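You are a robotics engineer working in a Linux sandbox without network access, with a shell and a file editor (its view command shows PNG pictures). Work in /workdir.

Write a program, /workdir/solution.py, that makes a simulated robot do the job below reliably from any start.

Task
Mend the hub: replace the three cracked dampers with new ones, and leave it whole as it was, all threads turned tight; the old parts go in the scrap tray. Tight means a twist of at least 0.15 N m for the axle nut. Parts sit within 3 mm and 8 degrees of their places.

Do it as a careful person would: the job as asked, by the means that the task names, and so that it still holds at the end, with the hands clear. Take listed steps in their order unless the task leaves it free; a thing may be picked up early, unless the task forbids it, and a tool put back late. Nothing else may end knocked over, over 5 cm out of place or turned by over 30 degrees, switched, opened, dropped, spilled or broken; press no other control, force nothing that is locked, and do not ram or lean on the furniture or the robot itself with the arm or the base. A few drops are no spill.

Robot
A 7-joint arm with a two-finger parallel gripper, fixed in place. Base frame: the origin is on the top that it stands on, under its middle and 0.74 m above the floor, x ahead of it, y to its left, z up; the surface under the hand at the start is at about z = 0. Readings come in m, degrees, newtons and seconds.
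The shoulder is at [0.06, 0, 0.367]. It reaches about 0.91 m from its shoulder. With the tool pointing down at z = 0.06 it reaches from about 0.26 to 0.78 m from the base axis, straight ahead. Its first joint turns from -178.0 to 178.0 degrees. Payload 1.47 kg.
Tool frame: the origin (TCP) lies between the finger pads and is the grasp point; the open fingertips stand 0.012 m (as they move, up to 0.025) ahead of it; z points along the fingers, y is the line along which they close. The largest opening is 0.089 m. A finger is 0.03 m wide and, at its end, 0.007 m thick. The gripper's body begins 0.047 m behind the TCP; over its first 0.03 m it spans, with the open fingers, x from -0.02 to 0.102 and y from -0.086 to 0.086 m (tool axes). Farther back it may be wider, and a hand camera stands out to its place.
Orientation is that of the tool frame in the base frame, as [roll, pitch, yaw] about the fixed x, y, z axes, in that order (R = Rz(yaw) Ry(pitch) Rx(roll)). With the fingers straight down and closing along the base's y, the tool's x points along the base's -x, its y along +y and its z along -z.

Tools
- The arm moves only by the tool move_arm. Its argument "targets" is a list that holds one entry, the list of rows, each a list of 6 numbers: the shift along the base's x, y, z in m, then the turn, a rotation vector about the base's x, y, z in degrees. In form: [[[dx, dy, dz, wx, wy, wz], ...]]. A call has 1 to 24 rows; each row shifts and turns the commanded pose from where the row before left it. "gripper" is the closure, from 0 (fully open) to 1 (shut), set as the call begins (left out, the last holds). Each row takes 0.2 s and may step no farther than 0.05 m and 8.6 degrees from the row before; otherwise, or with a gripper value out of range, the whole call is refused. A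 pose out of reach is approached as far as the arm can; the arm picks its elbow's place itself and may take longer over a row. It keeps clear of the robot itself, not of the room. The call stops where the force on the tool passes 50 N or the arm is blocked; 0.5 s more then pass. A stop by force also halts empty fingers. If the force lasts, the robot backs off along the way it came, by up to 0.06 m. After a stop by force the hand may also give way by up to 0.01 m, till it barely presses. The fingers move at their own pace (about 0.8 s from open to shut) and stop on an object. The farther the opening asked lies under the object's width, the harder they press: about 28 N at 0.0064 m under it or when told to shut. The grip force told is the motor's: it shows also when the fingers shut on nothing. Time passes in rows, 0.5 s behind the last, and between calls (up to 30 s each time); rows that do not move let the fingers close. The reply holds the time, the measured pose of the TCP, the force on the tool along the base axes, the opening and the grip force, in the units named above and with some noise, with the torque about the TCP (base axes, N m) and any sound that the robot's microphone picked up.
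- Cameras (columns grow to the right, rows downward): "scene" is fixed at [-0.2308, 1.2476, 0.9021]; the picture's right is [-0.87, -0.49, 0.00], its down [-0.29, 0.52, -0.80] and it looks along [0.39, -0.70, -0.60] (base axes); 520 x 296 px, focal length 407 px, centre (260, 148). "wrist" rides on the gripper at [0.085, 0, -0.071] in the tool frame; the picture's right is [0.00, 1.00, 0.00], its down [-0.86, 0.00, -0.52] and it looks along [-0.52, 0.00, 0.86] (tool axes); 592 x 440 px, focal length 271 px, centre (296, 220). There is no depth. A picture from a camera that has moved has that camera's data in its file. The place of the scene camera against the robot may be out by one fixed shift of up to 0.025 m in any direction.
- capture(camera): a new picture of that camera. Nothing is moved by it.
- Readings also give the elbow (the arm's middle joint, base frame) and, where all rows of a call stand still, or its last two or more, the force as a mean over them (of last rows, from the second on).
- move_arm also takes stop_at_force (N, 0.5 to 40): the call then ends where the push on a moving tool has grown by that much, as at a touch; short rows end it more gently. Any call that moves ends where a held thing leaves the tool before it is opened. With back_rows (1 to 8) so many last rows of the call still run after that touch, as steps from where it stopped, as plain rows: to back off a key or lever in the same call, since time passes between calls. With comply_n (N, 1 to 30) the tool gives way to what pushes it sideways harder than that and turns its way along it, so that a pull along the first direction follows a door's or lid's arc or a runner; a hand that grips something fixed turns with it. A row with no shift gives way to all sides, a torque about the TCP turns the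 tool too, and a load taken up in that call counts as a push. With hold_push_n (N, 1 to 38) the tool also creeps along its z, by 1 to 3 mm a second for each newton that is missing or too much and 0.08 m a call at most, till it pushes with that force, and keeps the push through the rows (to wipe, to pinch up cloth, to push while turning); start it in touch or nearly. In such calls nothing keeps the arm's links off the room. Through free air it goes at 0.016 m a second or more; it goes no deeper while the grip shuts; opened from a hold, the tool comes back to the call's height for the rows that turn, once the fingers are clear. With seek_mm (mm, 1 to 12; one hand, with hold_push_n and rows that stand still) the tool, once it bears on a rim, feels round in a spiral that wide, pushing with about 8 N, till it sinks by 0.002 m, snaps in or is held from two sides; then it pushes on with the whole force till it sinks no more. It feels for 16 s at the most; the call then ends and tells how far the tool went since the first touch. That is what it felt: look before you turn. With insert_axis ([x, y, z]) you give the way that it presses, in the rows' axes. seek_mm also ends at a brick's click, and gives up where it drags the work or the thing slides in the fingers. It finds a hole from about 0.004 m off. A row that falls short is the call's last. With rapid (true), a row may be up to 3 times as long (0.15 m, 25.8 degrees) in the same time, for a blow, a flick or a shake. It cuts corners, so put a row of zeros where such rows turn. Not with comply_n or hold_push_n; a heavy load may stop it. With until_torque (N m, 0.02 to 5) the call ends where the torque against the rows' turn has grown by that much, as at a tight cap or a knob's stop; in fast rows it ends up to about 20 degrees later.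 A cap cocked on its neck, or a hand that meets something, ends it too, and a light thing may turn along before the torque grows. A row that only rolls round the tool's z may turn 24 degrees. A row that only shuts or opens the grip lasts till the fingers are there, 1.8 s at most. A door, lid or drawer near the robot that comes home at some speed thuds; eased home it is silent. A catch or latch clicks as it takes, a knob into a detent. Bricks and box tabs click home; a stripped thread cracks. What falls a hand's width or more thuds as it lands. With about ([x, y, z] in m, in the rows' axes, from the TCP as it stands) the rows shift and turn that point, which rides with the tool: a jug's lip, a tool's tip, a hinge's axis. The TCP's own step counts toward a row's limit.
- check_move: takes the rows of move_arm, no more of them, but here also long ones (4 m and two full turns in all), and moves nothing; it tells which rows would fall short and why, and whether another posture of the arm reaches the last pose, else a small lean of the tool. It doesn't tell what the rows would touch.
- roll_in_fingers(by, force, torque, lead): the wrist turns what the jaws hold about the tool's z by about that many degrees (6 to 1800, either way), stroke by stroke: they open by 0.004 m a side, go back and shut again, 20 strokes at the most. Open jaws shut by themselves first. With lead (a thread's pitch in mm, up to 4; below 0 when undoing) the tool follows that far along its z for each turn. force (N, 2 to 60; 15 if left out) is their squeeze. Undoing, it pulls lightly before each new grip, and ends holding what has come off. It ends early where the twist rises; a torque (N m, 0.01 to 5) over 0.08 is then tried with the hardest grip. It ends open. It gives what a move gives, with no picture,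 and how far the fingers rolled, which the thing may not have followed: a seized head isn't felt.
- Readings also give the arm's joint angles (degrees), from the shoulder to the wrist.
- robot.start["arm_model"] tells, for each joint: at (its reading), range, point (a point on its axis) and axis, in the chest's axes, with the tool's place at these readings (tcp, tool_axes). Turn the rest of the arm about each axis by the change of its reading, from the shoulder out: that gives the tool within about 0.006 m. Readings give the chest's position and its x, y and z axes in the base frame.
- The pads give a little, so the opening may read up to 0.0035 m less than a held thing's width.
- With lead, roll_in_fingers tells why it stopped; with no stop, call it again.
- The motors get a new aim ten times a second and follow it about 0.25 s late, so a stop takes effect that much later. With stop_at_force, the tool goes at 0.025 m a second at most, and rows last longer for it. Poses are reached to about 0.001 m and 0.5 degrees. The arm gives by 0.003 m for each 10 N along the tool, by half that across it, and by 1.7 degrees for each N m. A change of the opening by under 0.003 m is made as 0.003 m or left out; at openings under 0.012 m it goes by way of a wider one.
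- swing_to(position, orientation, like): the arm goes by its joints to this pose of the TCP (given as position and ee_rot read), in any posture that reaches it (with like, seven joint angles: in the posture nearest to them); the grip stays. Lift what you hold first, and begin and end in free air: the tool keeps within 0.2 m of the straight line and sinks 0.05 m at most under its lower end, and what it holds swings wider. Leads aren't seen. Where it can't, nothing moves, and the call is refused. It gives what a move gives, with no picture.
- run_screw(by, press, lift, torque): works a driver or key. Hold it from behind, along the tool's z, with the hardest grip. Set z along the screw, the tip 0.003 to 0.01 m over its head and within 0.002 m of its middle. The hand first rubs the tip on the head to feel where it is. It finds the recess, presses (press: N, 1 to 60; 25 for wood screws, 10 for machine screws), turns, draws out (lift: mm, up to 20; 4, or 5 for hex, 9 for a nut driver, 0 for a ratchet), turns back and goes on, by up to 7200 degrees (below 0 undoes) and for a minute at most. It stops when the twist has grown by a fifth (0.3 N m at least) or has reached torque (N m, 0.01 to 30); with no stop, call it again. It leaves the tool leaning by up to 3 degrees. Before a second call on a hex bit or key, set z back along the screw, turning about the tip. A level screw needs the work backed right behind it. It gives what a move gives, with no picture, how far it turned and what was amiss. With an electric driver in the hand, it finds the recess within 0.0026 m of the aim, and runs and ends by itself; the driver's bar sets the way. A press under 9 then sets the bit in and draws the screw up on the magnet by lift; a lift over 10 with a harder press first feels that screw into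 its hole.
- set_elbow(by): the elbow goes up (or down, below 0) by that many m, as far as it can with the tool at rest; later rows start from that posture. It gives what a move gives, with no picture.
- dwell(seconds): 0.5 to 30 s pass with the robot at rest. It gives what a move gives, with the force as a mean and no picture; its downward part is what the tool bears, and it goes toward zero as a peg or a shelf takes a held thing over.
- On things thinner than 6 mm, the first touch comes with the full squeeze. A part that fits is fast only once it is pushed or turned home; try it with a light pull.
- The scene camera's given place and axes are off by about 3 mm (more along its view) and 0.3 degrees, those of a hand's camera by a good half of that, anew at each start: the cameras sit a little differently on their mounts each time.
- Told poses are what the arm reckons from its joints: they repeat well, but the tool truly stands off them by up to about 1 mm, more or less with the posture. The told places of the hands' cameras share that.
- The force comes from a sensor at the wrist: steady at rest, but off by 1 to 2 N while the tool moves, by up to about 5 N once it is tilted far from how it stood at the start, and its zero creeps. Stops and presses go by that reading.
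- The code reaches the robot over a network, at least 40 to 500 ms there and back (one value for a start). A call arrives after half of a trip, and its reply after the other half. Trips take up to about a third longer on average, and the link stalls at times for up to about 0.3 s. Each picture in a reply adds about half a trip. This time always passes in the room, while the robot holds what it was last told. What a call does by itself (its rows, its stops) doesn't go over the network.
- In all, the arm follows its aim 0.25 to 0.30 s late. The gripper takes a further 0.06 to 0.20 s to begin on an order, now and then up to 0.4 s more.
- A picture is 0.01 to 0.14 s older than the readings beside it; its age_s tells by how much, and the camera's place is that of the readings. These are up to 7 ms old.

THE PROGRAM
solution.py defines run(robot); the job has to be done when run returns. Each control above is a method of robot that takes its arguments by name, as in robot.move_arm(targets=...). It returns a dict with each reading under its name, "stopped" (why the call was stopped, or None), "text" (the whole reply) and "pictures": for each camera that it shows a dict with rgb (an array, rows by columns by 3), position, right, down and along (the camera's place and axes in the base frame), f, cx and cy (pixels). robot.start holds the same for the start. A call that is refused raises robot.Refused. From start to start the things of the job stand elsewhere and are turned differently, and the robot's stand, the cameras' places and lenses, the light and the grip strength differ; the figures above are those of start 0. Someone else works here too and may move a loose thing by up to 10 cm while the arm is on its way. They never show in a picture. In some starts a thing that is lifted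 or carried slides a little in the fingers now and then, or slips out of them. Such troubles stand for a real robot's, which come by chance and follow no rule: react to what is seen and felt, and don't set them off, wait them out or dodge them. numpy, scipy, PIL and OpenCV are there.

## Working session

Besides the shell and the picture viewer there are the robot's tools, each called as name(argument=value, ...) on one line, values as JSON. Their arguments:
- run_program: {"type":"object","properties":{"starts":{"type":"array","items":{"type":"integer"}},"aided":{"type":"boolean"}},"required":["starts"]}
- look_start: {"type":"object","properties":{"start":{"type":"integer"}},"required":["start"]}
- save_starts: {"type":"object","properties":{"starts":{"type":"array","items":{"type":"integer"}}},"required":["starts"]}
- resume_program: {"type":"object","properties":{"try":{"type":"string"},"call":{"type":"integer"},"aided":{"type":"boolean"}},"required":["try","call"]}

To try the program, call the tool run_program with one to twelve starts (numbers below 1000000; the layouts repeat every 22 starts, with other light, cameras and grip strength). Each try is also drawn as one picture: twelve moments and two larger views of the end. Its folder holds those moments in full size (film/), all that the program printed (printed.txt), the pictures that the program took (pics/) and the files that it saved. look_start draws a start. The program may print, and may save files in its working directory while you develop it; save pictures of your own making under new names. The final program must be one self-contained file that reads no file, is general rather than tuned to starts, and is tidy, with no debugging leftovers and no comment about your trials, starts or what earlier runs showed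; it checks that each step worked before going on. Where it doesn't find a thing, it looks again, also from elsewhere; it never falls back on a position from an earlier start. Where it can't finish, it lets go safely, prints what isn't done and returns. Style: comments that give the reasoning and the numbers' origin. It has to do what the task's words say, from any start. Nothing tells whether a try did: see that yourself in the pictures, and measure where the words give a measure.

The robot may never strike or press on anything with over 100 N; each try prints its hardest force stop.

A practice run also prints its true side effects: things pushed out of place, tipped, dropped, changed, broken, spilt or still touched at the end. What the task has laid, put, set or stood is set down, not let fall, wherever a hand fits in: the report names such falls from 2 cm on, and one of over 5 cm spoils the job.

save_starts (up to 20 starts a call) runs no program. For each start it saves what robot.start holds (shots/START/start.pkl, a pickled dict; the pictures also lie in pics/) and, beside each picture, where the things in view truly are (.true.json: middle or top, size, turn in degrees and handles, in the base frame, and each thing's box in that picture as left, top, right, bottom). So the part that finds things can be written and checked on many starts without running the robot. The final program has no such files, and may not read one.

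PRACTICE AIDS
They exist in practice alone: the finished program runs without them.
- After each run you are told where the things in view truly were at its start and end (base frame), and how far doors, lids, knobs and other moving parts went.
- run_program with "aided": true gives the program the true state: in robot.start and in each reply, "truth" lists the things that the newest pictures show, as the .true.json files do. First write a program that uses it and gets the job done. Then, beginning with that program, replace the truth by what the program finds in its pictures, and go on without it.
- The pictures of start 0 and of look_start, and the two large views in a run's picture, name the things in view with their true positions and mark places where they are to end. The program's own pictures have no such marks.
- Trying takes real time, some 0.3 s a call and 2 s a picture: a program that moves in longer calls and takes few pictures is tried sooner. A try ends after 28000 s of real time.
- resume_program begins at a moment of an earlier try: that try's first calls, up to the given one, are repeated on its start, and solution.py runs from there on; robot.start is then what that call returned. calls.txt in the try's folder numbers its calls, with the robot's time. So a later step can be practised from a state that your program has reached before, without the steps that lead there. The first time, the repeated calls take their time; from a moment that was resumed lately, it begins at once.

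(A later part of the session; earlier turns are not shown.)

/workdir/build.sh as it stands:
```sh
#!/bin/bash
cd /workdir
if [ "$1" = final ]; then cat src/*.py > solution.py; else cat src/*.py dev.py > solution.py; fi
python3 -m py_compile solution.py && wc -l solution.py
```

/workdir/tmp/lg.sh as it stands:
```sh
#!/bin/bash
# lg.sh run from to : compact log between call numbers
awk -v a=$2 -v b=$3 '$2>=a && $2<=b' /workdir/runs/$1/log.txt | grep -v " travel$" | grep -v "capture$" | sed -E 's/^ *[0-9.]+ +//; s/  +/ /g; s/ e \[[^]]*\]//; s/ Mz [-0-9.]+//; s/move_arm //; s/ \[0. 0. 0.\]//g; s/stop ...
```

run_program(starts=[2010,3041,3080,3150,3158,3050,3139,3053,3098,3144,3057,3147], aided=true)

```text
start 2010: the program ran to its end; ended at 777 s after 452 calls; force stops 0; side effects: none; picture: runs/057_start2010/film.png
truly, at the start (base frame, m): rear hub middle [0.266, 0.447, 0.066], turned -95.0 degrees; rear sprocket middle [0.266, 0.447, 0.077], turned -5.0 degrees; spacer collar middle [0.266, 0.447, 0.106], turned -95.0 degrees; new damper middle [0.368, 0.718, 0.014], turned 112.0 degrees; new damper middle [0.213, 0.721, 0.021], turned -83.0 degrees; new damper middle [0.264, 0.655, 0.021], turned -33.0 degrees; axle nut middle [0.266, 0.447, 0.12], turned -95.0 degrees; hub scrap top [0.218, 0.26, 0.004], turned -89.0 degrees; leaflet middle [0.465, 0.325, 0.133], turned -91.0 degrees; scrap tray middle [0.218, 0.26, 0.018], turned -89.0 degrees
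truly, at the end (base frame, m): rear hub middle [0.266, 0.447, 0.066], turned -95.0 degrees; rear sprocket middle [0.265, 0.447, 0.077], turned -5.0 degrees; axle nut middle [0.266, 0.447, 0.12], turned 99.0 degrees; cracked damper middle [0.215, 0.321, 0.016], turned 79.0 degrees; cracked damper middle [0.24, 0.202, 0.016], turned 64.0 degrees; cracked damper middle [0.218, 0.277, 0.016], turned -120.0 degrees; hub scrap top [0.218, 0.26, 0.004], turned -89.0 degrees; scrap tray middle [0.218, 0.26, 0.018], turned -89.0 degrees; leaflet middle [0.465, 0.325, 0.133], turned -91.0 degrees; parts board middle [0.233, 0.649, 0.005], turned -88.0 degrees
MENDED
384s #217 confirm: the new damper is not where it was; #273 REF; #290 NOWAY

start 3041: the program ran to its end; ended at 887 s after 446 calls; force stops 0; side effects: none; picture: runs/057_start3041/film.png
truly, at the start (base frame, m): rear hub middle [0.363, 0.488, 0.066], turned -69.0 degrees; rear sprocket middle [0.363, 0.488, 0.077], turned 21.0 degrees; spacer collar middle [0.363, 0.488, 0.106], turned -69.0 degrees; new damper middle [0.294, 0.785, 0.021], turned -105.0 degrees; new damper middle [0.331, 0.618, 0.021], turned 138.0 degrees; new damper middle [0.239, 0.707, 0.021], turned 155.0 degrees; axle nut middle [0.363, 0.488, 0.12], turned -69.0 degrees; hub scrap top [0.275, 0.258, 0.004], turned -89.0 degrees; scrap tray middle [0.275, 0.258, 0.018], turned -89.0 degrees; leaflet middle [0.575, 0.49, 0.133], turned -90.0 degrees
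truly, at the end (base frame, m): rear hub middle [0.363, 0.488, 0.066], turned -69.0 degrees; rear sprocket middle [0.363, 0.488, 0.077], turned 20.0 degrees; axle nut middle [0.363, 0.488, 0.12], turned 151.0 degrees; cracked damper middle [0.277, 0.199, 0.016], turned 57.0 degrees; cracked damper middle [0.276, 0.319, 0.016], turned 86.0 degrees; cracked damper middle [0.318, 0.215, 0.016], turned -140.0 degrees; hub scrap top [0.275, 0.258, 0.004], turned -89.0 degrees; scrap tray middle [0.275, 0.258, 0.018], turned -89.0 degrees; leaflet middle [0.575, 0.49, 0.133], turned -90.0 degrees
MENDED
549s #281 pinch: the jaws missed the new damper

start 3080: the program ran to its end; ended at 678 s after 386 calls; force stops 0; side effects: none; picture: runs/057_start3080/film.png
truly, at the start (base frame, m): rear hub middle [0.362, 0.386, 0.066], turned -66.0 degrees; rear sprocket middle [0.362, 0.386, 0.077], turned 24.0 degrees; spacer collar middle [0.362, 0.386, 0.106], turned -66.0 degrees; new damper middle [0.288, 0.71, 0.021], turned 57.0 degrees; new damper middle [0.337, 0.62, 0.021], turned 149.0 degrees; new damper middle [0.244, 0.52, 0.021], turned 171.0 degrees; axle nut middle [0.362, 0.386, 0.12], turned -66.0 degrees; hub scrap top [0.289, 0.18, 0.004], turned -94.0 degrees; scrap tray middle [0.289, 0.18, 0.018], turned -94.0 degrees; leaflet middle [0.575, 0.39, 0.133], turned -90.0 degrees
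truly, at the end (base frame, m): rear hub middle [0.362, 0.386, 0.066], turned -66.0 degrees; rear sprocket middle [0.363, 0.387, 0.077], turned 24.0 degrees; axle nut middle [0.362, 0.386, 0.12], turned 146.0 degrees; cracked damper middle [0.295, 0.241, 0.016], turned 76.0 degrees; cracked damper middle [0.286, 0.136, 0.016], turned 31.0 degrees; cracked damper middle [0.292, 0.196, 0.016], turned -125.0 degrees; hub scrap top [0.289, 0.18, 0.004], turned -94.0 degrees; scrap tray middle [0.289, 0.18, 0.018], turned -94.0 degrees; leaflet middle [0.575, 0.39, 0.133], turned -90.0 degrees
MENDED

start 3150: the program ran to its end; ended at 706 s after 405 calls; force stops 0; side effects: none; picture: runs/057_start3150/film.png
truly, at the start (base frame, m): rear hub middle [0.561, 0.104, 0.066], turned -154.0 degrees; rear sprocket middle [0.561, 0.104, 0.077], turned -64.0 degrees; spacer collar middle [0.561, 0.104, 0.106], turned -154.0 degrees; new damper middle [0.783, 0.329, 0.021], turned -66.0 degrees; new damper middle [0.643, 0.259, 0.021], turned -167.0 degrees; new damper middle [0.707, 0.338, 0.021], turned 161.0 degrees; axle nut middle [0.561, 0.104, 0.12], turned -154.0 degrees; hub scrap top [0.378, -0.011, 0.004], turned -139.0 degrees; scrap tray middle [0.378, -0.011, 0.018], turned -139.0 degrees; leaflet middle [0.773, -0.036, 0.133], turned -137.0 degrees
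truly, at the end (base frame, m): rear hub middle [0.561, 0.104, 0.066], turned -154.0 degrees; rear sprocket middle [0.561, 0.104, 0.077], turned -65.0 degrees; axle nut middle [0.561, 0.104, 0.12], turned 46.0 degrees; cracked damper middle [0.389, 0.024, 0.016], turned 4.0 degrees; cracked damper middle [0.334, -0.05, 0.016], turned 4.0 degrees; cracked damper middle [0.425, 0.028, 0.016], turned -176.0 degrees; hub scrap top [0.378, -0.011, 0.004], turned -139.0 degrees; scrap tray middle [0.378, -0.011, 0.018], turned -139.0 degrees; leaflet middle [0.773, -0.036, 0.133], turned -137.0 degrees
MENDED

start 3158: the program ran to its end; ended at 686 s after 390 calls; force stops 0; side effects: none; picture: runs/057_start3158/film.png
truly, at the start (base frame, m): rear hub middle [0.289, 0.358, 0.066], turned -102.0 degrees; rear sprocket middle [0.289, 0.358, 0.077], turned -12.0 degrees; new damper middle [0.288, 0.697, 0.021], turned -41.0 degrees; new damper middle [0.319, 0.615, 0.021], turned -15.0 degrees; new damper middle [0.405, 0.557, 0.021], turned 57.0 degrees; axle nut middle [0.289, 0.358, 0.12], turned -102.0 degrees; hub scrap top [0.287, 0.155, 0.004], turned -87.0 degrees; scrap tray middle [0.287, 0.155, 0.018], turned -87.0 degrees; leaflet middle [0.567, 0.364, 0.133], turned -93.0 degrees
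truly, at the end (base frame, m): rear hub middle [0.289, 0.358, 0.066], turned -102.0 degrees; rear sprocket middle [0.29, 0.359, 0.077], turned -12.0 degrees; spacer collar middle [0.289, 0.359, 0.106], turned -109.0 degrees; axle nut middle [0.289, 0.358, 0.12], turned 91.0 degrees; cracked damper middle [0.285, 0.202, 0.016], turned 42.0 degrees; cracked damper middle [0.291, 0.112, 0.016], turned 26.0 degrees; cracked damper middle [0.331, 0.114, 0.016], turned -157.0 degrees; hub scrap top [0.287, 0.155, 0.004], turned -87.0 degrees; scrap tray middle [0.287, 0.155, 0.018], turned -87.0 degrees; leaflet middle [0.567, 0.364, 0.133], turned -93.0 degrees
MENDED

start 3050: the program ran to its end; ended at 672 s after 388 calls; force stops 0; side effects: none; picture: runs/057_start3050/film.png
truly, at the start (base frame, m): rear hub middle [0.239, 0.482, 0.066], turned -65.0 degrees; rear sprocket middle [0.239, 0.482, 0.077], turned 25.0 degrees; new damper middle [0.298, 0.655, 0.021], turned -122.0 degrees; new damper middle [0.278, 0.727, 0.021], turned 132.0 degrees; new damper middle [0.397, 0.62, 0.02], turned 173.0 degrees; axle nut middle [0.239, 0.482, 0.12], turned -65.0 degrees; hub scrap top [0.273, 0.265, 0.004], turned -91.0 degrees; scrap tray middle [0.273, 0.265, 0.018], turned -91.0 degrees; leaflet middle [0.572, 0.457, 0.133], turned -91.0 degrees
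truly, at the end (base frame, m): rear hub middle [0.239, 0.481, 0.066], turned -65.0 degrees; rear sprocket middle [0.24, 0.481, 0.077], turned 25.0 degrees; axle nut middle [0.239, 0.481, 0.12], turned 104.0 degrees; cracked damper middle [0.275, 0.206, 0.016], turned 59.0 degrees; cracked damper middle [0.276, 0.326, 0.016], turned 87.0 degrees; cracked damper middle [0.276, 0.281, 0.016], turned -128.0 degrees; hub scrap top [0.273, 0.265, 0.004], turned -91.0 degrees; scrap tray middle [0.273, 0.265, 0.018], turned -91.0 degrees; leaflet middle [0.572, 0.457, 0.133], turned -91.0 degrees
MENDED

start 3139: the program ran to its end; ended at 749 s after 408 calls; force stops 0; side effects: none; picture: runs/057_start3139/film.png
truly, at the start (base frame, m): rear hub middle [0.454, 0.236, 0.066], turned -122.0 degrees; rear sprocket middle [0.454, 0.236, 0.077], turned -32.0 degrees; spacer collar middle [0.454, 0.236, 0.106], turned -122.0 degrees; new damper middle [0.791, 0.219, 0.021], turned 138.0 degrees; new damper middle [0.72, 0.28, 0.021], turned 78.0 degrees; new damper middle [0.698, 0.154, 0.021], turned 104.0 degrees; axle nut middle [0.454, 0.236, 0.12], turned -122.0 degrees; hub scrap top [0.38, 0.014, 0.004], turned -147.0 degrees; scrap tray middle [0.38, 0.014, 0.018], turned -147.0 degrees
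truly, at the end (base frame, m): rear hub middle [0.454, 0.237, 0.066], turned -122.0 degrees; rear sprocket middle [0.455, 0.237, 0.077], turned -32.0 degrees; spacer collar middle [0.455, 0.236, 0.106], turned -119.0 degrees; new damper middle [0.486, 0.217, 0.058], turned -32.0 degrees; axle nut middle [0.454, 0.237, 0.12], turned 65.0 degrees; cracked damper middle [0.368, -0.019, 0.016], turned -4.0 degrees; cracked damper middle [0.331, -0.018, 0.016], turned -4.0 degrees; cracked damper middle [0.43, 0.048, 0.016], turned -173.0 degrees; hub scrap top [0.38, 0.014, 0.004], turned -147.0 degrees; scrap tray middle [0.38, 0.014, 0.018], turned -147.0 degrees; leaflet middle [0.738, -0.058, 0.133], turned -135.0 degrees
MENDED

start 3053: the program ran to its end; ended at 713 s after 387 calls; force stops 0; side effects: none; picture: runs/057_start3053/film.png
truly, at the start (base frame, m): rear hub middle [0.259, 0.41, 0.066], turned -93.0 degrees; rear sprocket middle [0.259, 0.41, 0.077], turned -3.0 degrees; spacer collar middle [0.259, 0.41, 0.106], turned -93.0 degrees; new damper middle [0.385, 0.704, 0.021], turned 131.0 degrees; new damper middle [0.387, 0.619, 0.021], turned 173.0 degrees; new damper middle [0.269, 0.638, 0.021], turned -36.0 degrees; axle nut middle [0.259, 0.41, 0.12], turned -93.0 degrees; hub scrap top [0.253, 0.189, 0.004], turned -68.0 degrees; scrap tray middle [0.253, 0.189, 0.018], turned -68.0 degrees
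truly, at the end (base frame, m): rear hub middle [0.259, 0.41, 0.066], turned -93.0 degrees; rear sprocket middle [0.26, 0.41, 0.077], turned -3.0 degrees; spacer collar middle [0.26, 0.41, 0.106], turned -85.0 degrees; axle nut middle [0.259, 0.41, 0.12], turned 98.0 degrees; cracked damper middle [0.238, 0.233, 0.016], turned 53.0 degrees; cracked damper middle [0.272, 0.149, 0.016], turned 35.0 degrees; cracked damper middle [0.308, 0.164, 0.016], turned -146.0 degrees; hub scrap top [0.253, 0.19, 0.004], turned -68.0 degrees; scrap tray middle [0.253, 0.19, 0.018], turned -68.0 degrees; leaflet middle [0.557, 0.425, 0.133], turned -91.0 degrees
MENDED

start 3098: the program ran to its end; ended at 767 s after 383 calls; force stops 0; side effects: none; picture: runs/057_start3098/film.png
truly, at the start (base frame, m): rear hub middle [0.462, 0.233, 0.066], turned -126.0 degrees; rear sprocket middle [0.462, 0.233, 0.077], turned -36.0 degrees; spacer collar middle [0.462, 0.233, 0.106], turned -126.0 degrees; new damper middle [0.772, 0.343, 0.019], turned 19.0 degrees; new damper middle [0.586, 0.409, 0.021], turned -68.0 degrees; new damper middle [0.596, 0.28, 0.021], turned 98.0 degrees; axle nut middle [0.462, 0.233, 0.12], turned -126.0 degrees; hub scrap top [0.322, 0.068, 0.004], turned -132.0 degrees; leaflet middle [0.648, 0.038, 0.133], turned -136.0 degrees; scrap tray middle [0.322, 0.068, 0.018], turned -132.0 degrees
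truly, at the end (base frame, m): rear hub middle [0.462, 0.233, 0.066], turned -126.0 degrees; rear sprocket middle [0.463, 0.233, 0.077], turned -36.0 degrees; axle nut middle [0.462, 0.233, 0.12], turned 65.0 degrees; cracked damper middle [0.323, 0.008, 0.016], turned -28.0 degrees; cracked damper middle [0.361, 0.113, 0.016], turned 36.0 degrees; cracked damper middle [0.329, 0.105, 0.016], turned -144.0 degrees; hub scrap top [0.322, 0.068, 0.004], turned -132.0 degrees; scrap tray middle [0.322, 0.068, 0.018], turned -132.0 degrees; leaflet middle [0.648, 0.038, 0.133], turned -136.0 degrees
MENDED

start 3144: the program ran to its end; ended at 674 s after 388 calls; force stops 0; side effects: none; picture: runs/057_start3144/film.png
truly, at the start (base frame, m): rear hub middle [0.435, 0.19, 0.066], turned -121.0 degrees; rear sprocket middle [0.435, 0.19, 0.077], turned -31.0 degrees; spacer collar middle [0.435, 0.19, 0.106], turned -121.0 degrees; new damper middle [0.572, 0.321, 0.021], turned 127.0 degrees; new damper middle [0.576, 0.222, 0.021], turned 62.0 degrees; new damper middle [0.714, 0.33, 0.021], turned 157.0 degrees; axle nut middle [0.435, 0.19, 0.12], turned -121.0 degrees; hub scrap top [0.325, -0.005, 0.004], turned -125.0 degrees; scrap tray middle [0.325, -0.005, 0.018], turned -125.0 degrees; leaflet middle [0.601, -0.084, 0.133], turned -132.0 degrees
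truly, at the end (base frame, m): rear hub middle [0.435, 0.19, 0.066], turned -121.0 degrees; rear sprocket middle [0.435, 0.191, 0.077], turned -31.0 degrees; spacer collar middle [0.435, 0.191, 0.106], turned -127.0 degrees; axle nut middle [0.435, 0.19, 0.12], turned 122.0 degrees; cracked damper middle [0.325, -0.005, 0.016], turned 44.0 degrees; cracked damper middle [0.351, 0.032, 0.016], turned 6.0 degrees; cracked damper middle [0.333, -0.065, 0.016], turned 166.0 degrees; hub scrap top [0.325, -0.005, 0.004], turned -125.0 degrees; scrap tray middle [0.325, -0.005, 0.018], turned -125.0 degrees; leaflet middle [0.601, -0.084, 0.133], turned -132.0 degrees
MENDED

start 3057: the program ran to its end; ended at 772 s after 429 calls; force stops 0; side effects: none; picture: runs/057_start3057/film.png
truly, at the start (base frame, m): rear hub middle [0.502, 0.167, 0.066], turned -106.0 degrees; rear sprocket middle [0.502, 0.167, 0.077], turned -16.0 degrees; spacer collar middle [0.502, 0.167, 0.106], turned -106.0 degrees; new damper middle [0.646, 0.296, 0.021], turned -87.0 degrees; new damper middle [0.689, 0.158, 0.012], turned 59.0 degrees; new damper middle [0.746, 0.344, 0.021], turned -101.0 degrees; axle nut middle [0.502, 0.167, 0.12], turned -106.0 degrees; hub scrap top [0.362, 0.0, 0.004], turned -134.0 degrees; parts board middle [0.714, 0.31, 0.005], turned -130.0 degrees; scrap tray middle [0.362, 0.0, 0.018], turned -134.0 degrees
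truly, at the end (base frame, m): rear hub middle [0.502, 0.167, 0.066], turned -106.0 degrees; rear sprocket middle [0.502, 0.167, 0.077], turned -16.0 degrees; spacer collar middle [0.502, 0.167, 0.106], turned -105.0 degrees; axle nut middle [0.502, 0.167, 0.12], turned 115.0 degrees; cracked damper middle [0.323, -0.043, 0.016], turned 20.0 degrees; cracked damper middle [0.406, 0.043, 0.016], turned 37.0 degrees; cracked damper middle [0.375, 0.01, 0.016], turned -178.0 degrees; hub scrap top [0.362, 0.0, 0.004], turned -134.0 degrees; scrap tray middle [0.362, 0.0, 0.018], turned -134.0 degrees; leaflet middle [0.742, -0.035, 0.133], turned -130.0 degrees
MENDED
428s #244 seat: the part slipped

start 3147: the program ran to its end; ended at 801 s after 388 calls; force stops 0; side effects: none; picture: runs/057_start3147/film.png
truly, at the start (base frame, m): rear hub middle [0.394, -0.223, 0.066], turned 130.0 degrees; rear sprocket middle [0.394, -0.223, 0.077], turned -140.0 degrees; spacer collar middle [0.394, -0.223, 0.106], turned 130.0 degrees; new damper middle [0.636, -0.254, 0.021], turned 23.0 degrees; new damper middle [0.571, -0.238, 0.021], turned -35.0 degrees; new damper middle [0.696, -0.385, 0.021], turned -131.0 degrees; axle nut middle [0.394, -0.223, 0.12], turned 130.0 degrees; hub scrap top [0.183, -0.293, 0.004], turned -179.0 degrees; scrap tray middle [0.183, -0.293, 0.018], turned -179.0 degrees; leaflet middle [0.434, -0.526, 0.133], turned -177.0 degrees
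truly, at the end (base frame, m): rear hub middle [0.394, -0.223, 0.066], turned 130.0 degrees; rear sprocket middle [0.394, -0.223, 0.077], turned -140.0 degrees; spacer collar middle [0.394, -0.223, 0.106], turned 132.0 degrees; axle nut middle [0.394, -0.223, 0.12], turned 1.0 degrees; cracked damper middle [0.215, -0.273, 0.016], turned 149.0 degrees; cracked damper middle [0.125, -0.293, 0.016], turned -32.0 degrees; cracked damper middle [0.245, -0.292, 0.016], turned 152.0 degrees; hub scrap top [0.183, -0.293, 0.004], turned -179.0 degrees; scrap tray middle [0.183, -0.293, 0.018], turned -179.0 degrees; leaflet middle [0.434, -0.526, 0.133], turned -177.0 degrees
MENDED
```

```bash
cd /workdir && tmp/lg.sh 057_start2010 268 300 190 | grep -E "swing|REFUSED|NO WAY|STEP" | cut -c1-200 | head -16; cp -r src tmp/src_057; ./build.sh final; cp solution.py tmp/final_058.py; python3 -c "import solution"
```

```text
273 REFUSED swing_to it found no way there; nothing [0.06 0.48 0.15] [180. -60. 44.] [133. 23. -27. 137. -99. 44. 157.]
274 . swing_to dq=2 q=[103, 17, -7, 130, -42, 45, 113] -> [ 99.7 441.2 149.7] F[-0.3, -0.3, -0.3] w 0.052 ff 27.5 
274 REFUSED swing_to it found no way there; nothing [0.06 0.48 0.15] [180. -60. 44.] [133. 23. -27. 137. -99. 44. 157.]
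275 . swing_to dq=3 q=[115, 19, -13, 134, -71, 46, 135] -> [ 97.4 458.9 149.9] F[0.5, -0.3, -0.2] w 0.052 ff 27.8 
275 REFUSED swing_to it found no way there; nothing [0.06 0.48 0.15] [180. -60. 44.] [133. 23. -27. 137. -99. 44. 157.]
276 . swing_to dq=3 q=[120, 20, -16, 136, -86, 46, 146] -> [ 84.1 471.9 149.9] F[-0.1, 0.6, 0.3] w 0.052 ff 27.7 
276 REFUSED swing_to it found no way there; nothing [0.06 0.48 0.15] [180. -60. 44.] [133. 23. -27. 137. -99. 44. 157.]
277 . swing_to dq=5 q=[122, 21, -16, 136, -93, 46, 151] -> [ 74.3 477.4 149.5] F[-0.2, 0.0, -0.1] w 0.052 ff 28.0 
277 REFUSED swing_to it found no way there; nothing [0.06 0.48 0.15] [180. -60. 44.] [133. 23. -27. 137. -99. 44. 157.]
278 . swing_to dq=5 q=[122, 21, -16, 137, -97, 47, 154] -> [ 69.1 480.7 150.2] F[0.1, 0.3, -0.6] w 0.052 ff 28.3 
278 REFUSED swing_to it found no way there; nothing [0.06 0.48 0.15] [180. -60. 44.] [133. 23. -27. 137. -99. 44. 157.]
279 . swing_to dq=5 q=[122, 22, -16, 137, -99, 47, 155] -> [ 66.6 481.6 149.9] F[-0.1, 0.1, -0.1] w 0.052 ff 27.8 
279 REFUSED swing_to it found no way there; nothing [0.06 0.48 0.15] [180. -60. 44.] [133. 23. -27. 137. -99. 44. 157.]
280 . swing_to dq=5 q=[122, 21, -16, 137, -99, 47, 155] -> [ 64.7 482.3 150.2] F[-0.1, 0.0, -0.1] w 0.052 ff 27.0 
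280 REFUSED swing_to it found no way there; nothing [0.06 0.48 0.15] [180. -60. 44.] [133. 23. -27. 137. -99. 44. 157.]
281 . swing_to dq=5 q=[122, 22, -16, 137, -100, 48, 156] -> [ 64.8 482.1 149.9] F[-0.3, 0.1, -0.3] w 0.052 ff 27.9 
1948 solution.py
```

run_program(starts=[5001,5114,5227,5340,5453,5566,5679,5792,5905,6018,6131,6244])

```text
start 5001: the program ran to its end; ended at 633 s after 366 calls; force stops 0; side effects: none; picture: runs/058_start5001/film.png
truly, at the start (base frame, m): rear hub middle [0.396, -0.342, 0.066], turned 174.0 degrees; rear sprocket middle [0.396, -0.342, 0.077], turned -96.0 degrees; spacer collar middle [0.396, -0.342, 0.106], turned 174.0 degrees; new damper middle [0.516, -0.232, 0.021], turned -51.0 degrees; new damper middle [0.599, -0.321, 0.021], turned -19.0 degrees; new damper middle [0.699, -0.322, 0.021], turned 103.0 degrees; axle nut middle [0.396, -0.342, 0.12], turned 174.0 degrees; hub scrap top [0.165, -0.292, 0.004], turned -173.0 degrees; scrap tray middle [0.165, -0.292, 0.018], turned -173.0 degrees; leaflet middle [0.47, -0.567, 0.133], turned 176.0 degrees
truly, at the end (base frame, m): rear hub middle [0.396, -0.342, 0.066], turned 174.0 degrees; rear sprocket middle [0.396, -0.342, 0.077], turned -97.0 degrees; spacer collar middle [0.396, -0.342, 0.106], turned 175.0 degrees; axle nut middle [0.396, -0.342, 0.12], turned 50.0 degrees; cracked damper middle [0.125, -0.338, 0.016], turned -79.0 degrees; cracked damper middle [0.121, -0.297, 0.016], turned -79.0 degrees; cracked damper middle [0.225, -0.285, 0.016], turned 150.0 degrees; hub scrap top [0.165, -0.292, 0.004], turned -173.0 degrees; scrap tray middle [0.165, -0.292, 0.018], turned -173.0 degrees; leaflet middle [0.47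, -0.567, 0.133], turned 176.0 degrees
The hub is mended.

start 5114: the program ran to its end; ended at 737 s after 391 calls; force stops 0; side effects: none; picture: runs/058_start5114/film.png
truly, at the start (base frame, m): rear hub middle [0.191, -0.486, 0.066], turned 165.0 degrees; rear sprocket middle [0.191, -0.486, 0.077], turned -105.0 degrees; spacer collar middle [0.191, -0.486, 0.106], turned 165.0 degrees; new damper middle [0.313, -0.635, 0.021], turned 115.0 degrees; new damper middle [0.343, -0.756, 0.021], turned 159.0 degrees; new damper middle [0.151, -0.687, 0.018], turned 76.0 degrees; axle nut middle [0.191, -0.486, 0.12], turned 165.0 degrees; hub scrap top [0.002, -0.36, 0.004], turned 137.0 degrees; scrap tray middle [0.002, -0.36, 0.018], turned 137.0 degrees; leaflet middle [-0.04, -0.749, 0.133], turned 137.0 degrees
truly, at the end (base frame, m): rear hub middle [0.191, -0.486, 0.066], turned 165.0 degrees; rear sprocket middle [0.19, -0.486, 0.077], turned -105.0 degrees; spacer collar middle [0.191, -0.486, 0.106], turned 164.0 degrees; axle nut middle [0.191, -0.486, 0.12], turned 19.0 degrees; cracked damper middle [0.037, -0.365, 0.016], turned -79.0 degrees; cracked damper middle [-0.043, -0.322, 0.016], turned -77.0 degrees; cracked damper middle [0.046, -0.4, 0.016], turned 103.0 degrees; hub scrap top [0.002, -0.36, 0.004], turned 137.0 degrees; scrap tray middle [0.002, -0.36, 0.018], turned 137.0 degrees; leaflet middle [-0.04, -0.749, 0.133], turned 137.0 degrees
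The hub is mended.

start 5227: the program ran to its end; ended at 626 s after 363 calls; force stops 0; side effects: none; picture: runs/058_start5227/film.png
truly, at the start (base frame, m): rear hub middle [0.136, 0.567, 0.066], turned -112.0 degrees; rear sprocket middle [0.136, 0.567, 0.077], turned -22.0 degrees; spacer collar middle [0.136, 0.567, 0.106], turned -112.0 degrees; new damper middle [0.457, 0.469, 0.021], turned 92.0 degrees; new damper middle [0.387, 0.502, 0.021], turned 78.0 degrees; new damper middle [0.343, 0.594, 0.021], turned -89.0 degrees; axle nut middle [0.136, 0.567, 0.12], turned -112.0 degrees; hub scrap top [0.087, 0.286, 0.004], turned -159.0 degrees; leaflet middle [0.471, 0.236, 0.133], turned -131.0 degrees; parts board middle [0.443, 0.58, 0.005], turned -138.0 degrees
truly, at the end (base frame, m): rear hub middle [0.136, 0.567, 0.066], turned -112.0 degrees; rear sprocket middle [0.136, 0.567, 0.077], turned -22.0 degrees; spacer collar middle [0.136, 0.567, 0.106], turned -111.0 degrees; axle nut middle [0.136, 0.567, 0.12], turned 118.0 degrees; cracked damper middle [0.143, 0.309, 0.016], turned -135.0 degrees; cracked damper middle [0.044, 0.274, 0.016], turned 94.0 degrees; cracked damper middle [0.031, 0.311, 0.016], turned -85.0 degrees; hub scrap top [0.087, 0.286, 0.004], turned -159.0 degrees; scrap tray middle [0.087, 0.286, 0.018], turned -159.0 degrees; leaflet middle [0.471, 0.236, 0.133], turned -131.0 degrees
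The hub is mended.

start 5340: the program ran to its end; ended at 683 s after 400 calls; force stops 0; side effects: none; picture: runs/058_start5340/film.png
truly, at the start (base frame, m): rear hub middle [0.072, 0.534, 0.066], turned 16.0 degrees; rear sprocket middle [0.072, 0.534, 0.077], turned 106.0 degrees; spacer collar middle [0.072, 0.534, 0.106], turned 16.0 degrees; new damper middle [-0.077, 0.307, 0.021], turned 91.0 degrees; new damper middle [-0.003, 0.353, 0.021], turned -82.0 degrees; new damper middle [-0.029, 0.433, 0.021], turned -132.0 degrees; axle nut middle [0.072, 0.534, 0.12], turned 16.0 degrees; hub scrap top [0.255, 0.653, 0.004], turned 39.0 degrees; leaflet middle [-0.074, 0.701, 0.133], turned 43.0 degrees; parts board middle [-0.053, 0.346, 0.005], turned 43.0 degrees; scrap tray middle [0.255, 0.653, 0.018], turned 39.0 degrees
truly, at the end (base frame, m): rear hub middle [0.072, 0.534, 0.066], turned 16.0 degrees; rear sprocket middle [0.072, 0.534, 0.077], turned 106.0 degrees; spacer collar middle [0.071, 0.534, 0.106], turned 10.0 degrees; axle nut middle [0.072, 0.534, 0.12], turned -116.0 degrees; cracked damper middle [0.278, 0.674, 0.016], turned 72.0 degrees; cracked damper middle [0.243, 0.646, 0.016], turned -121.0 degrees; cracked damper middle [0.208, 0.619, 0.016], turned -134.0 degrees; hub scrap top [0.255, 0.654, 0.004], turned 39.0 degrees; scrap tray middle [0.255, 0.654, 0.018], turned 39.0 degrees; leaflet middle [-0.074, 0.701, 0.133], turned 43.0 degrees
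The hub is mended.

start 5453: the program ran to its end; ended at 840 s after 467 calls; force stops 0; side effects: none; picture: runs/058_start5453/film.png
truly, at the start (base frame, m): rear hub middle [0.22, 0.49, 0.066], turned -120.0 degrees; rear sprocket middle [0.22, 0.49, 0.077], turned -30.0 degrees; new damper middle [0.426, 0.59, 0.021], turned 10.0 degrees; new damper middle [0.573, 0.562, 0.019], turned 6.0 degrees; new damper middle [0.475, 0.544, 0.021], turned 108.0 degrees; axle nut middle [0.22, 0.49, 0.12], turned -120.0 degrees; hub scrap top [0.11, 0.307, 0.004], turned -130.0 degrees; leaflet middle [0.465, 0.279, 0.133], turned -133.0 degrees
truly, at the end (base frame, m): rear hub middle [0.22, 0.49, 0.066], turned -120.0 degrees; rear sprocket middle [0.221, 0.49, 0.077], turned -30.0 degrees; axle nut middle [0.22, 0.49, 0.12], turned 107.0 degrees; cracked damper middle [0.149, 0.354, 0.016], turned -109.0 degrees; cracked damper middle [0.072, 0.263, 0.016], turned 87.0 degrees; cracked damper middle [0.101, 0.298, 0.016], turned -98.0 degrees; hub scrap top [0.11, 0.307, 0.004], turned -130.0 degrees; scrap tray middle [0.11, 0.307, 0.018], turned -130.0 degrees; leaflet middle [0.465, 0.279, 0.133], turned -133.0 degrees
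The hub is mended.

start 5566: the program ran to its end; ended at 765 s after 394 calls; force stops 0; side effects: none; picture: runs/058_start5566/film.png
truly, at the start (base frame, m): rear hub middle [0.362, 0.386, 0.066], turned -66.0 degrees; rear sprocket middle [0.362, 0.386, 0.077], turned 24.0 degrees; spacer collar middle [0.362, 0.386, 0.106], turned -66.0 degrees; new damper middle [0.288, 0.71, 0.021], turned 57.0 degrees; new damper middle [0.337, 0.62, 0.021], turned 149.0 degrees; new damper middle [0.244, 0.52, 0.021], turned 171.0 degrees; axle nut middle [0.362, 0.386, 0.12], turned -66.0 degrees; hub scrap top [0.289, 0.18, 0.004], turned -94.0 degrees
truly, at the end (base frame, m): rear hub middle [0.362, 0.386, 0.066], turned -66.0 degrees; rear sprocket middle [0.363, 0.387, 0.077], turned 23.0 degrees; spacer collar middle [0.363, 0.387, 0.106], turned -69.0 degrees; axle nut middle [0.362, 0.386, 0.12], turned 145.0 degrees; cracked damper middle [0.294, 0.241, 0.016], turned 76.0 degrees; cracked damper middle [0.286, 0.136, 0.016], turned 31.0 degrees; cracked damper middle [0.291, 0.196, 0.016], turned -125.0 degrees; hub scrap top [0.289, 0.18, 0.004], turned -94.0 degrees; scrap tray middle [0.289, 0.18, 0.018], turned -94.0 degrees; leaflet middle [0.575, 0.39, 0.133], turned -90.0 degrees
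The hub is mended.

start 5679: the program ran to its end; ended at 675 s after 369 calls; force stops 0; side effects: none; picture: runs/058_start5679/film.png
truly, at the start (base frame, m): rear hub middle [0.208, -0.49, 0.066], turned 140.0 degrees; rear sprocket middle [0.208, -0.49, 0.077], turned -130.0 degrees; spacer collar middle [0.208, -0.49, 0.106], turned 140.0 degrees; new damper middle [0.358, -0.522, 0.021], turned -101.0 degrees; new damper middle [0.414, -0.623, 0.021], turned 139.0 degrees; new damper middle [0.317, -0.653, 0.021], turned 53.0 degrees; axle nut middle [0.208, -0.49, 0.12], turned 140.0 degrees; hub scrap top [0.081, -0.302, 0.004], turned 142.0 degrees; leaflet middle [-0.038, -0.587, 0.133], turned 130.0 degrees; scrap tray middle [0.081, -0.302, 0.018], turned 142.0 degrees
truly, at the end (base frame, m): rear hub middle [0.208, -0.49, 0.066], turned 140.0 degrees; rear sprocket middle [0.208, -0.491, 0.077], turned -130.0 degrees; spacer collar middle [0.208, -0.491, 0.106], turned 135.0 degrees; axle nut middle [0.208, -0.49, 0.12], turned 22.0 degrees; cracked damper middle [0.105, -0.297, 0.016], turned -82.0 degrees; cracked damper middle [0.128, -0.341, 0.016], turned -49.0 degrees; cracked damper middle [0.046, -0.275, 0.016], turned 87.0 degrees; hub scrap top [0.081, -0.302, 0.004], turned 142.0 degrees; scrap tray middle [0.081, -0.302, 0.018], turned 142.0 degrees; leaflet middle [-0.038, -0.587, 0.133], turned 130.0 degrees
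The hub is mended.

start 5792: the program ran to its end; ended at 750 s after 373 calls; force stops 0; side effects: none; picture: runs/058_start5792/film.png
truly, at the start (base frame, m): rear hub middle [0.398, -0.376, 0.066], turned 180.0 degrees; rear sprocket middle [0.398, -0.376, 0.077], turned -90.0 degrees; spacer collar middle [0.398, -0.376, 0.106], turned 180.0 degrees; new damper middle [0.57, -0.248, 0.021], turned -18.0 degrees; new damper middle [0.641, -0.26, 0.021], turned 26.0 degrees; new damper middle [0.499, -0.287, 0.021], turned 2.0 degrees; axle nut middle [0.398, -0.376, 0.12], turned 180.0 degrees; hub scrap top [0.183, -0.265, 0.004], turned 176.0 degrees; scrap tray middle [0.183, -0.265, 0.018], turned 176.0 degrees; leaflet middle [0.396, -0.572, 0.133], turned 179.0 degrees
truly, at the end (base frame, m): rear hub middle [0.398, -0.376, 0.066], turned 180.0 degrees; rear sprocket middle [0.398, -0.376, 0.077], turned -90.0 degrees; axle nut middle [0.398, -0.376, 0.12], turned 47.0 degrees; cracked damper middle [0.17, -0.266, 0.016], turned -53.0 degrees; cracked damper middle [0.125, -0.261, 0.016], turned -31.0 degrees; cracked damper middle [0.244, -0.271, 0.016], turned 139.0 degrees; hub scrap top [0.183, -0.265, 0.004], turned 176.0 degrees; scrap tray middle [0.183, -0.265, 0.018], turned 176.0 degrees; leaflet middle [0.396, -0.572, 0.133], turned 179.0 degrees
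The hub is mended.

start 5905: the program ran to its end; ended at 718 s after 366 calls; force stops 0; side effects: none; picture: runs/058_start5905/film.png
truly, at the start (base frame, m): rear hub middle [0.252, -0.525, 0.066], turned -110.0 degrees; rear sprocket middle [0.252, -0.525, 0.077], turned -20.0 degrees; spacer collar middle [0.252, -0.525, 0.106], turned -110.0 degrees; new damper middle [0.312, -0.219, 0.021], turned -68.0 degrees; new damper middle [0.272, -0.28, 0.021], turned 85.0 degrees; new damper middle [0.197, -0.38, 0.021], turned -46.0 degrees; axle nut middle [0.252, -0.525, 0.12], turned -110.0 degrees; hub scrap top [0.278, -0.733, 0.004], turned -87.0 degrees
truly, at the end (base frame, m): rear hub middle [0.252, -0.525, 0.066], turned -110.0 degrees; rear sprocket middle [0.253, -0.525, 0.077], turned -20.0 degrees; spacer collar middle [0.252, -0.525, 0.106], turned -116.0 degrees; axle nut middle [0.252, -0.525, 0.12], turned 84.0 degrees; cracked damper middle [0.276, -0.674, 0.016], turned -72.0 degrees; cracked damper middle [0.279, -0.722, 0.016], turned 107.0 degrees; cracked damper middle [0.263, -0.802, 0.016], turned -77.0 degrees; hub scrap top [0.278, -0.733, 0.004], turned -87.0 degrees; scrap tray middle [0.278, -0.733, 0.018], turned -87.0 degrees; leaflet middle [0.562, -0.542, 0.133], turned -91.0 degrees
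The hub is mended.

start 6018: the program ran to its end; ended at 659 s after 388 calls; force stops 0; side effects: none; picture: runs/058_start6018/film.png
truly, at the start (base frame, m): rear hub middle [0.29, 0.358, 0.066], turned -102.0 degrees; rear sprocket middle [0.29, 0.358, 0.077], turned -12.0 degrees; spacer collar middle [0.29, 0.358, 0.106], turned -102.0 degrees; new damper middle [0.288, 0.697, 0.021], turned -41.0 degrees; new damper middle [0.319, 0.615, 0.021], turned -15.0 degrees; new damper middle [0.405, 0.557, 0.021], turned 57.0 degrees; axle nut middle [0.29, 0.358, 0.12], turned -102.0 degrees; hub scrap top [0.287, 0.155, 0.004], turned -87.0 degrees
truly, at the end (base frame, m): rear hub middle [0.29, 0.358, 0.066], turned -102.0 degrees; rear sprocket middle [0.29, 0.359, 0.077], turned -12.0 degrees; spacer collar middle [0.29, 0.358, 0.106], turned -106.0 degrees; axle nut middle [0.29, 0.358, 0.12], turned 93.0 degrees; cracked damper middle [0.286, 0.2, 0.016], turned 41.0 degrees; cracked damper middle [0.291, 0.11, 0.016], turned 26.0 degrees; cracked damper middle [0.332, 0.113, 0.016], turned -157.0 degrees; hub scrap top [0.287, 0.155, 0.004], turned -87.0 degrees; scrap tray middle [0.287, 0.155, 0.018], turned -87.0 degrees; leaflet middle [0.567, 0.363, 0.133], turned -93.0 degrees
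The hub is mended.

start 6131: the program ran to its end; ended at 751 s after 406 calls; force stops 0; side effects: none; picture: runs/058_start6131/film.png
truly, at the start (base frame, m): rear hub middle [0.454, 0.236, 0.066], turned -122.0 degrees; rear sprocket middle [0.454, 0.236, 0.077], turned -32.0 degrees; spacer collar middle [0.454, 0.236, 0.106], turned -122.0 degrees; new damper middle [0.791, 0.219, 0.021], turned 138.0 degrees; new damper middle [0.72, 0.28, 0.021], turned 78.0 degrees; new damper middle [0.698, 0.154, 0.021], turned 104.0 degrees; axle nut middle [0.454, 0.236, 0.12], turned -122.0 degrees; hub scrap top [0.38, 0.014, 0.004], turned -147.0 degrees; scrap tray middle [0.38, 0.014, 0.018], turned -147.0 degrees
truly, at the end (base frame, m): rear hub middle [0.454, 0.237, 0.066], turned -122.0 degrees; rear sprocket middle [0.455, 0.237, 0.077], turned -32.0 degrees; spacer collar middle [0.455, 0.237, 0.106], turned -121.0 degrees; axle nut middle [0.454, 0.237, 0.12], turned 65.0 degrees; cracked damper middle [0.368, -0.017, 0.016], turned 0.0 degrees; cracked damper middle [0.33, -0.017, 0.016], turned -3.0 degrees; cracked damper middle [0.431, 0.048, 0.016], turned -173.0 degrees; hub scrap top [0.38, 0.014, 0.004], turned -147.0 degrees; scrap tray middle [0.38, 0.014, 0.018], turned -147.0 degrees; leaflet middle [0.738, -0.058, 0.133], turned -135.0 degrees
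The hub is mended.

start 6244: the program ran to its end; ended at 1946 s after 686 calls; force stops 0; side effects: none; picture: runs/058_start6244/film.png
truly, at the start (base frame, m): rear hub middle [0.462, 0.233, 0.066], turned -126.0 degrees; rear sprocket middle [0.462, 0.233, 0.077], turned -36.0 degrees; spacer collar middle [0.462, 0.233, 0.106], turned -126.0 degrees; new damper middle [0.772, 0.343, 0.019], turned 19.0 degrees; new damper middle [0.586, 0.409, 0.021], turned -68.0 degrees; new damper middle [0.596, 0.28, 0.021], turned 98.0 degrees; axle nut middle [0.462, 0.233, 0.12], turned -126.0 degrees; hub scrap top [0.322, 0.068, 0.004], turned -132.0 degrees
truly, at the end (base frame, m): rear hub middle [0.462, 0.233, 0.066], turned -126.0 degrees; rear sprocket middle [0.416, 0.52, 0.021], turned -3.0 degrees; spacer collar middle [0.295, 0.25, 0.008], turned -103.0 degrees; new damper middle [0.857, 0.242, 0.012], turned -15.0 degrees; new damper middle [0.466, 0.269, 0.058], turned 83.0 degrees; new damper middle [0.429, 0.218, 0.058], turned -157.0 degrees; axle nut middle [0.385, 0.37, 0.007], turned -11.0 degrees; cracked damper middle [0.323, 0.009, 0.016], turned -28.0 degrees; cracked damper middle [0.362, 0.114, 0.016], turned 36.0 degrees; cracked damper middle [0.332, 0.08, 0.016], turned -163.0 degrees; hub scrap top [0.322, 0.068, 0.004], turned -132.0 degrees
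Stopped, as the new damper is not to be found. Not done: fit a new damper; put the sprocket back; put the spacer back; screw the axle nut on tight; check the tray
```

```bash
cd /workdir; ls runs/058_start6244 | head; ls runs/058_start6244/pics | wc -l; sed -n '255,345p' runs/058_start6244/calls.txt | cut -c1-150 | awk '{printf "%s | ", $0} NR%3==0 {print ""}' | cut -c1-330
```

```text
calls.txt
film
film.png
pics
printed.txt
solution.py
422
255 514.0 s capture | 256 516.0 s move_arm | 257 519.2 s move_arm | 
258 520.7 s move_arm | 259 522.8 s move_arm | 260 523.5 s capture | 
261 534.7 s swing_to | 262 535.7 s move_arm | 263 536.3 s capture | 
264 538.8 s move_arm | 265 541.5 s move_arm | 266 543.2 s move_arm | 
267 544.7 s move_arm | 268 546.0 s move_arm | 269 548.0 s move_arm | 
270 550.6 s swing_to | 271 551.1 s capture | 272 555.7 s swing_to | 
273 556.3 s capture | 274 561.4 s swing_to | 275 562.0 s capture | 
276 564.5 s swing_to | 277 565.2 s capture | 278 568.9 s swing_to | 
279 569.5 s capture | 280 591.1 s swing_to | 281 592.2 s move_arm | 
282 593.7 s move_arm | 283 597.5 s move_arm | 284 601.1 s move_arm | 
285 602.4 s move_arm | 286 603.6 s move_arm | 287 605.6 s move_arm | 
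288 609.2 s swing_to | 289 609.9 s capture | 290 613.7 s swing_to | 
291 614.3 s capture | 292 618.6 s swing_to | 293 619.2 s capture | 
294 621.7 s swing_to | 295 622.3 s capture | 296 625.9 s swing_to | 
297 626.6 s capture | 298 646.7 s swing_to | 299 648.0 s move_arm | 
300 649.6 s move_arm | 301 653.6 s move_arm | 302 655.9 s move_arm | 
303 657.4 s move_arm | 304 658.7 s move_arm | 305 660.3 s move_arm | 
306 663.2 s swing_to | 307 663.8 s capture | 308 667.5 s swing_to | 
309 668.1 s capture | 310 672.5 s swing_to | 311 673.1 s capture | 
312 675.6 s swing_to | 313 676.3 s capture | 314 677.8 s move_arm | 
315 681.2 s swing_to | 316 683.2 s move_arm | 317 683.8 s capture | 
318 704.3 s swing_to | 319 705.6 s move_arm | 320 707.1 s move_arm | 
321 711.2 s move_arm | 322 713.5 s move_arm | 323 715.3 s move_arm | 
324 716.6 s move_arm | 325 718.0 s move_arm | 326 721.8 s swing_to | 
327 722.4 s capture | 328 726.1 s swing_to | 329 726.7 s capture | 
330 731.0 s swing_to | 331 731.7 s capture | 332 734.2 s swing_to | 
333 734.8 s capture | 334 736.7 s move_arm | 335 740.2 s swing_to | 
336 741.8 s move_arm | 337 742.6 s capture | 338 752.7 s swing_to | 
339 754.0 s move_arm | 340 754.6 s capture | 341 756.0 s move_arm | 
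342 759.6 s swing_to | 343 760.7 s move_arm | 344 761.3 s capture | 
345 771.6 s move_arm | 
```

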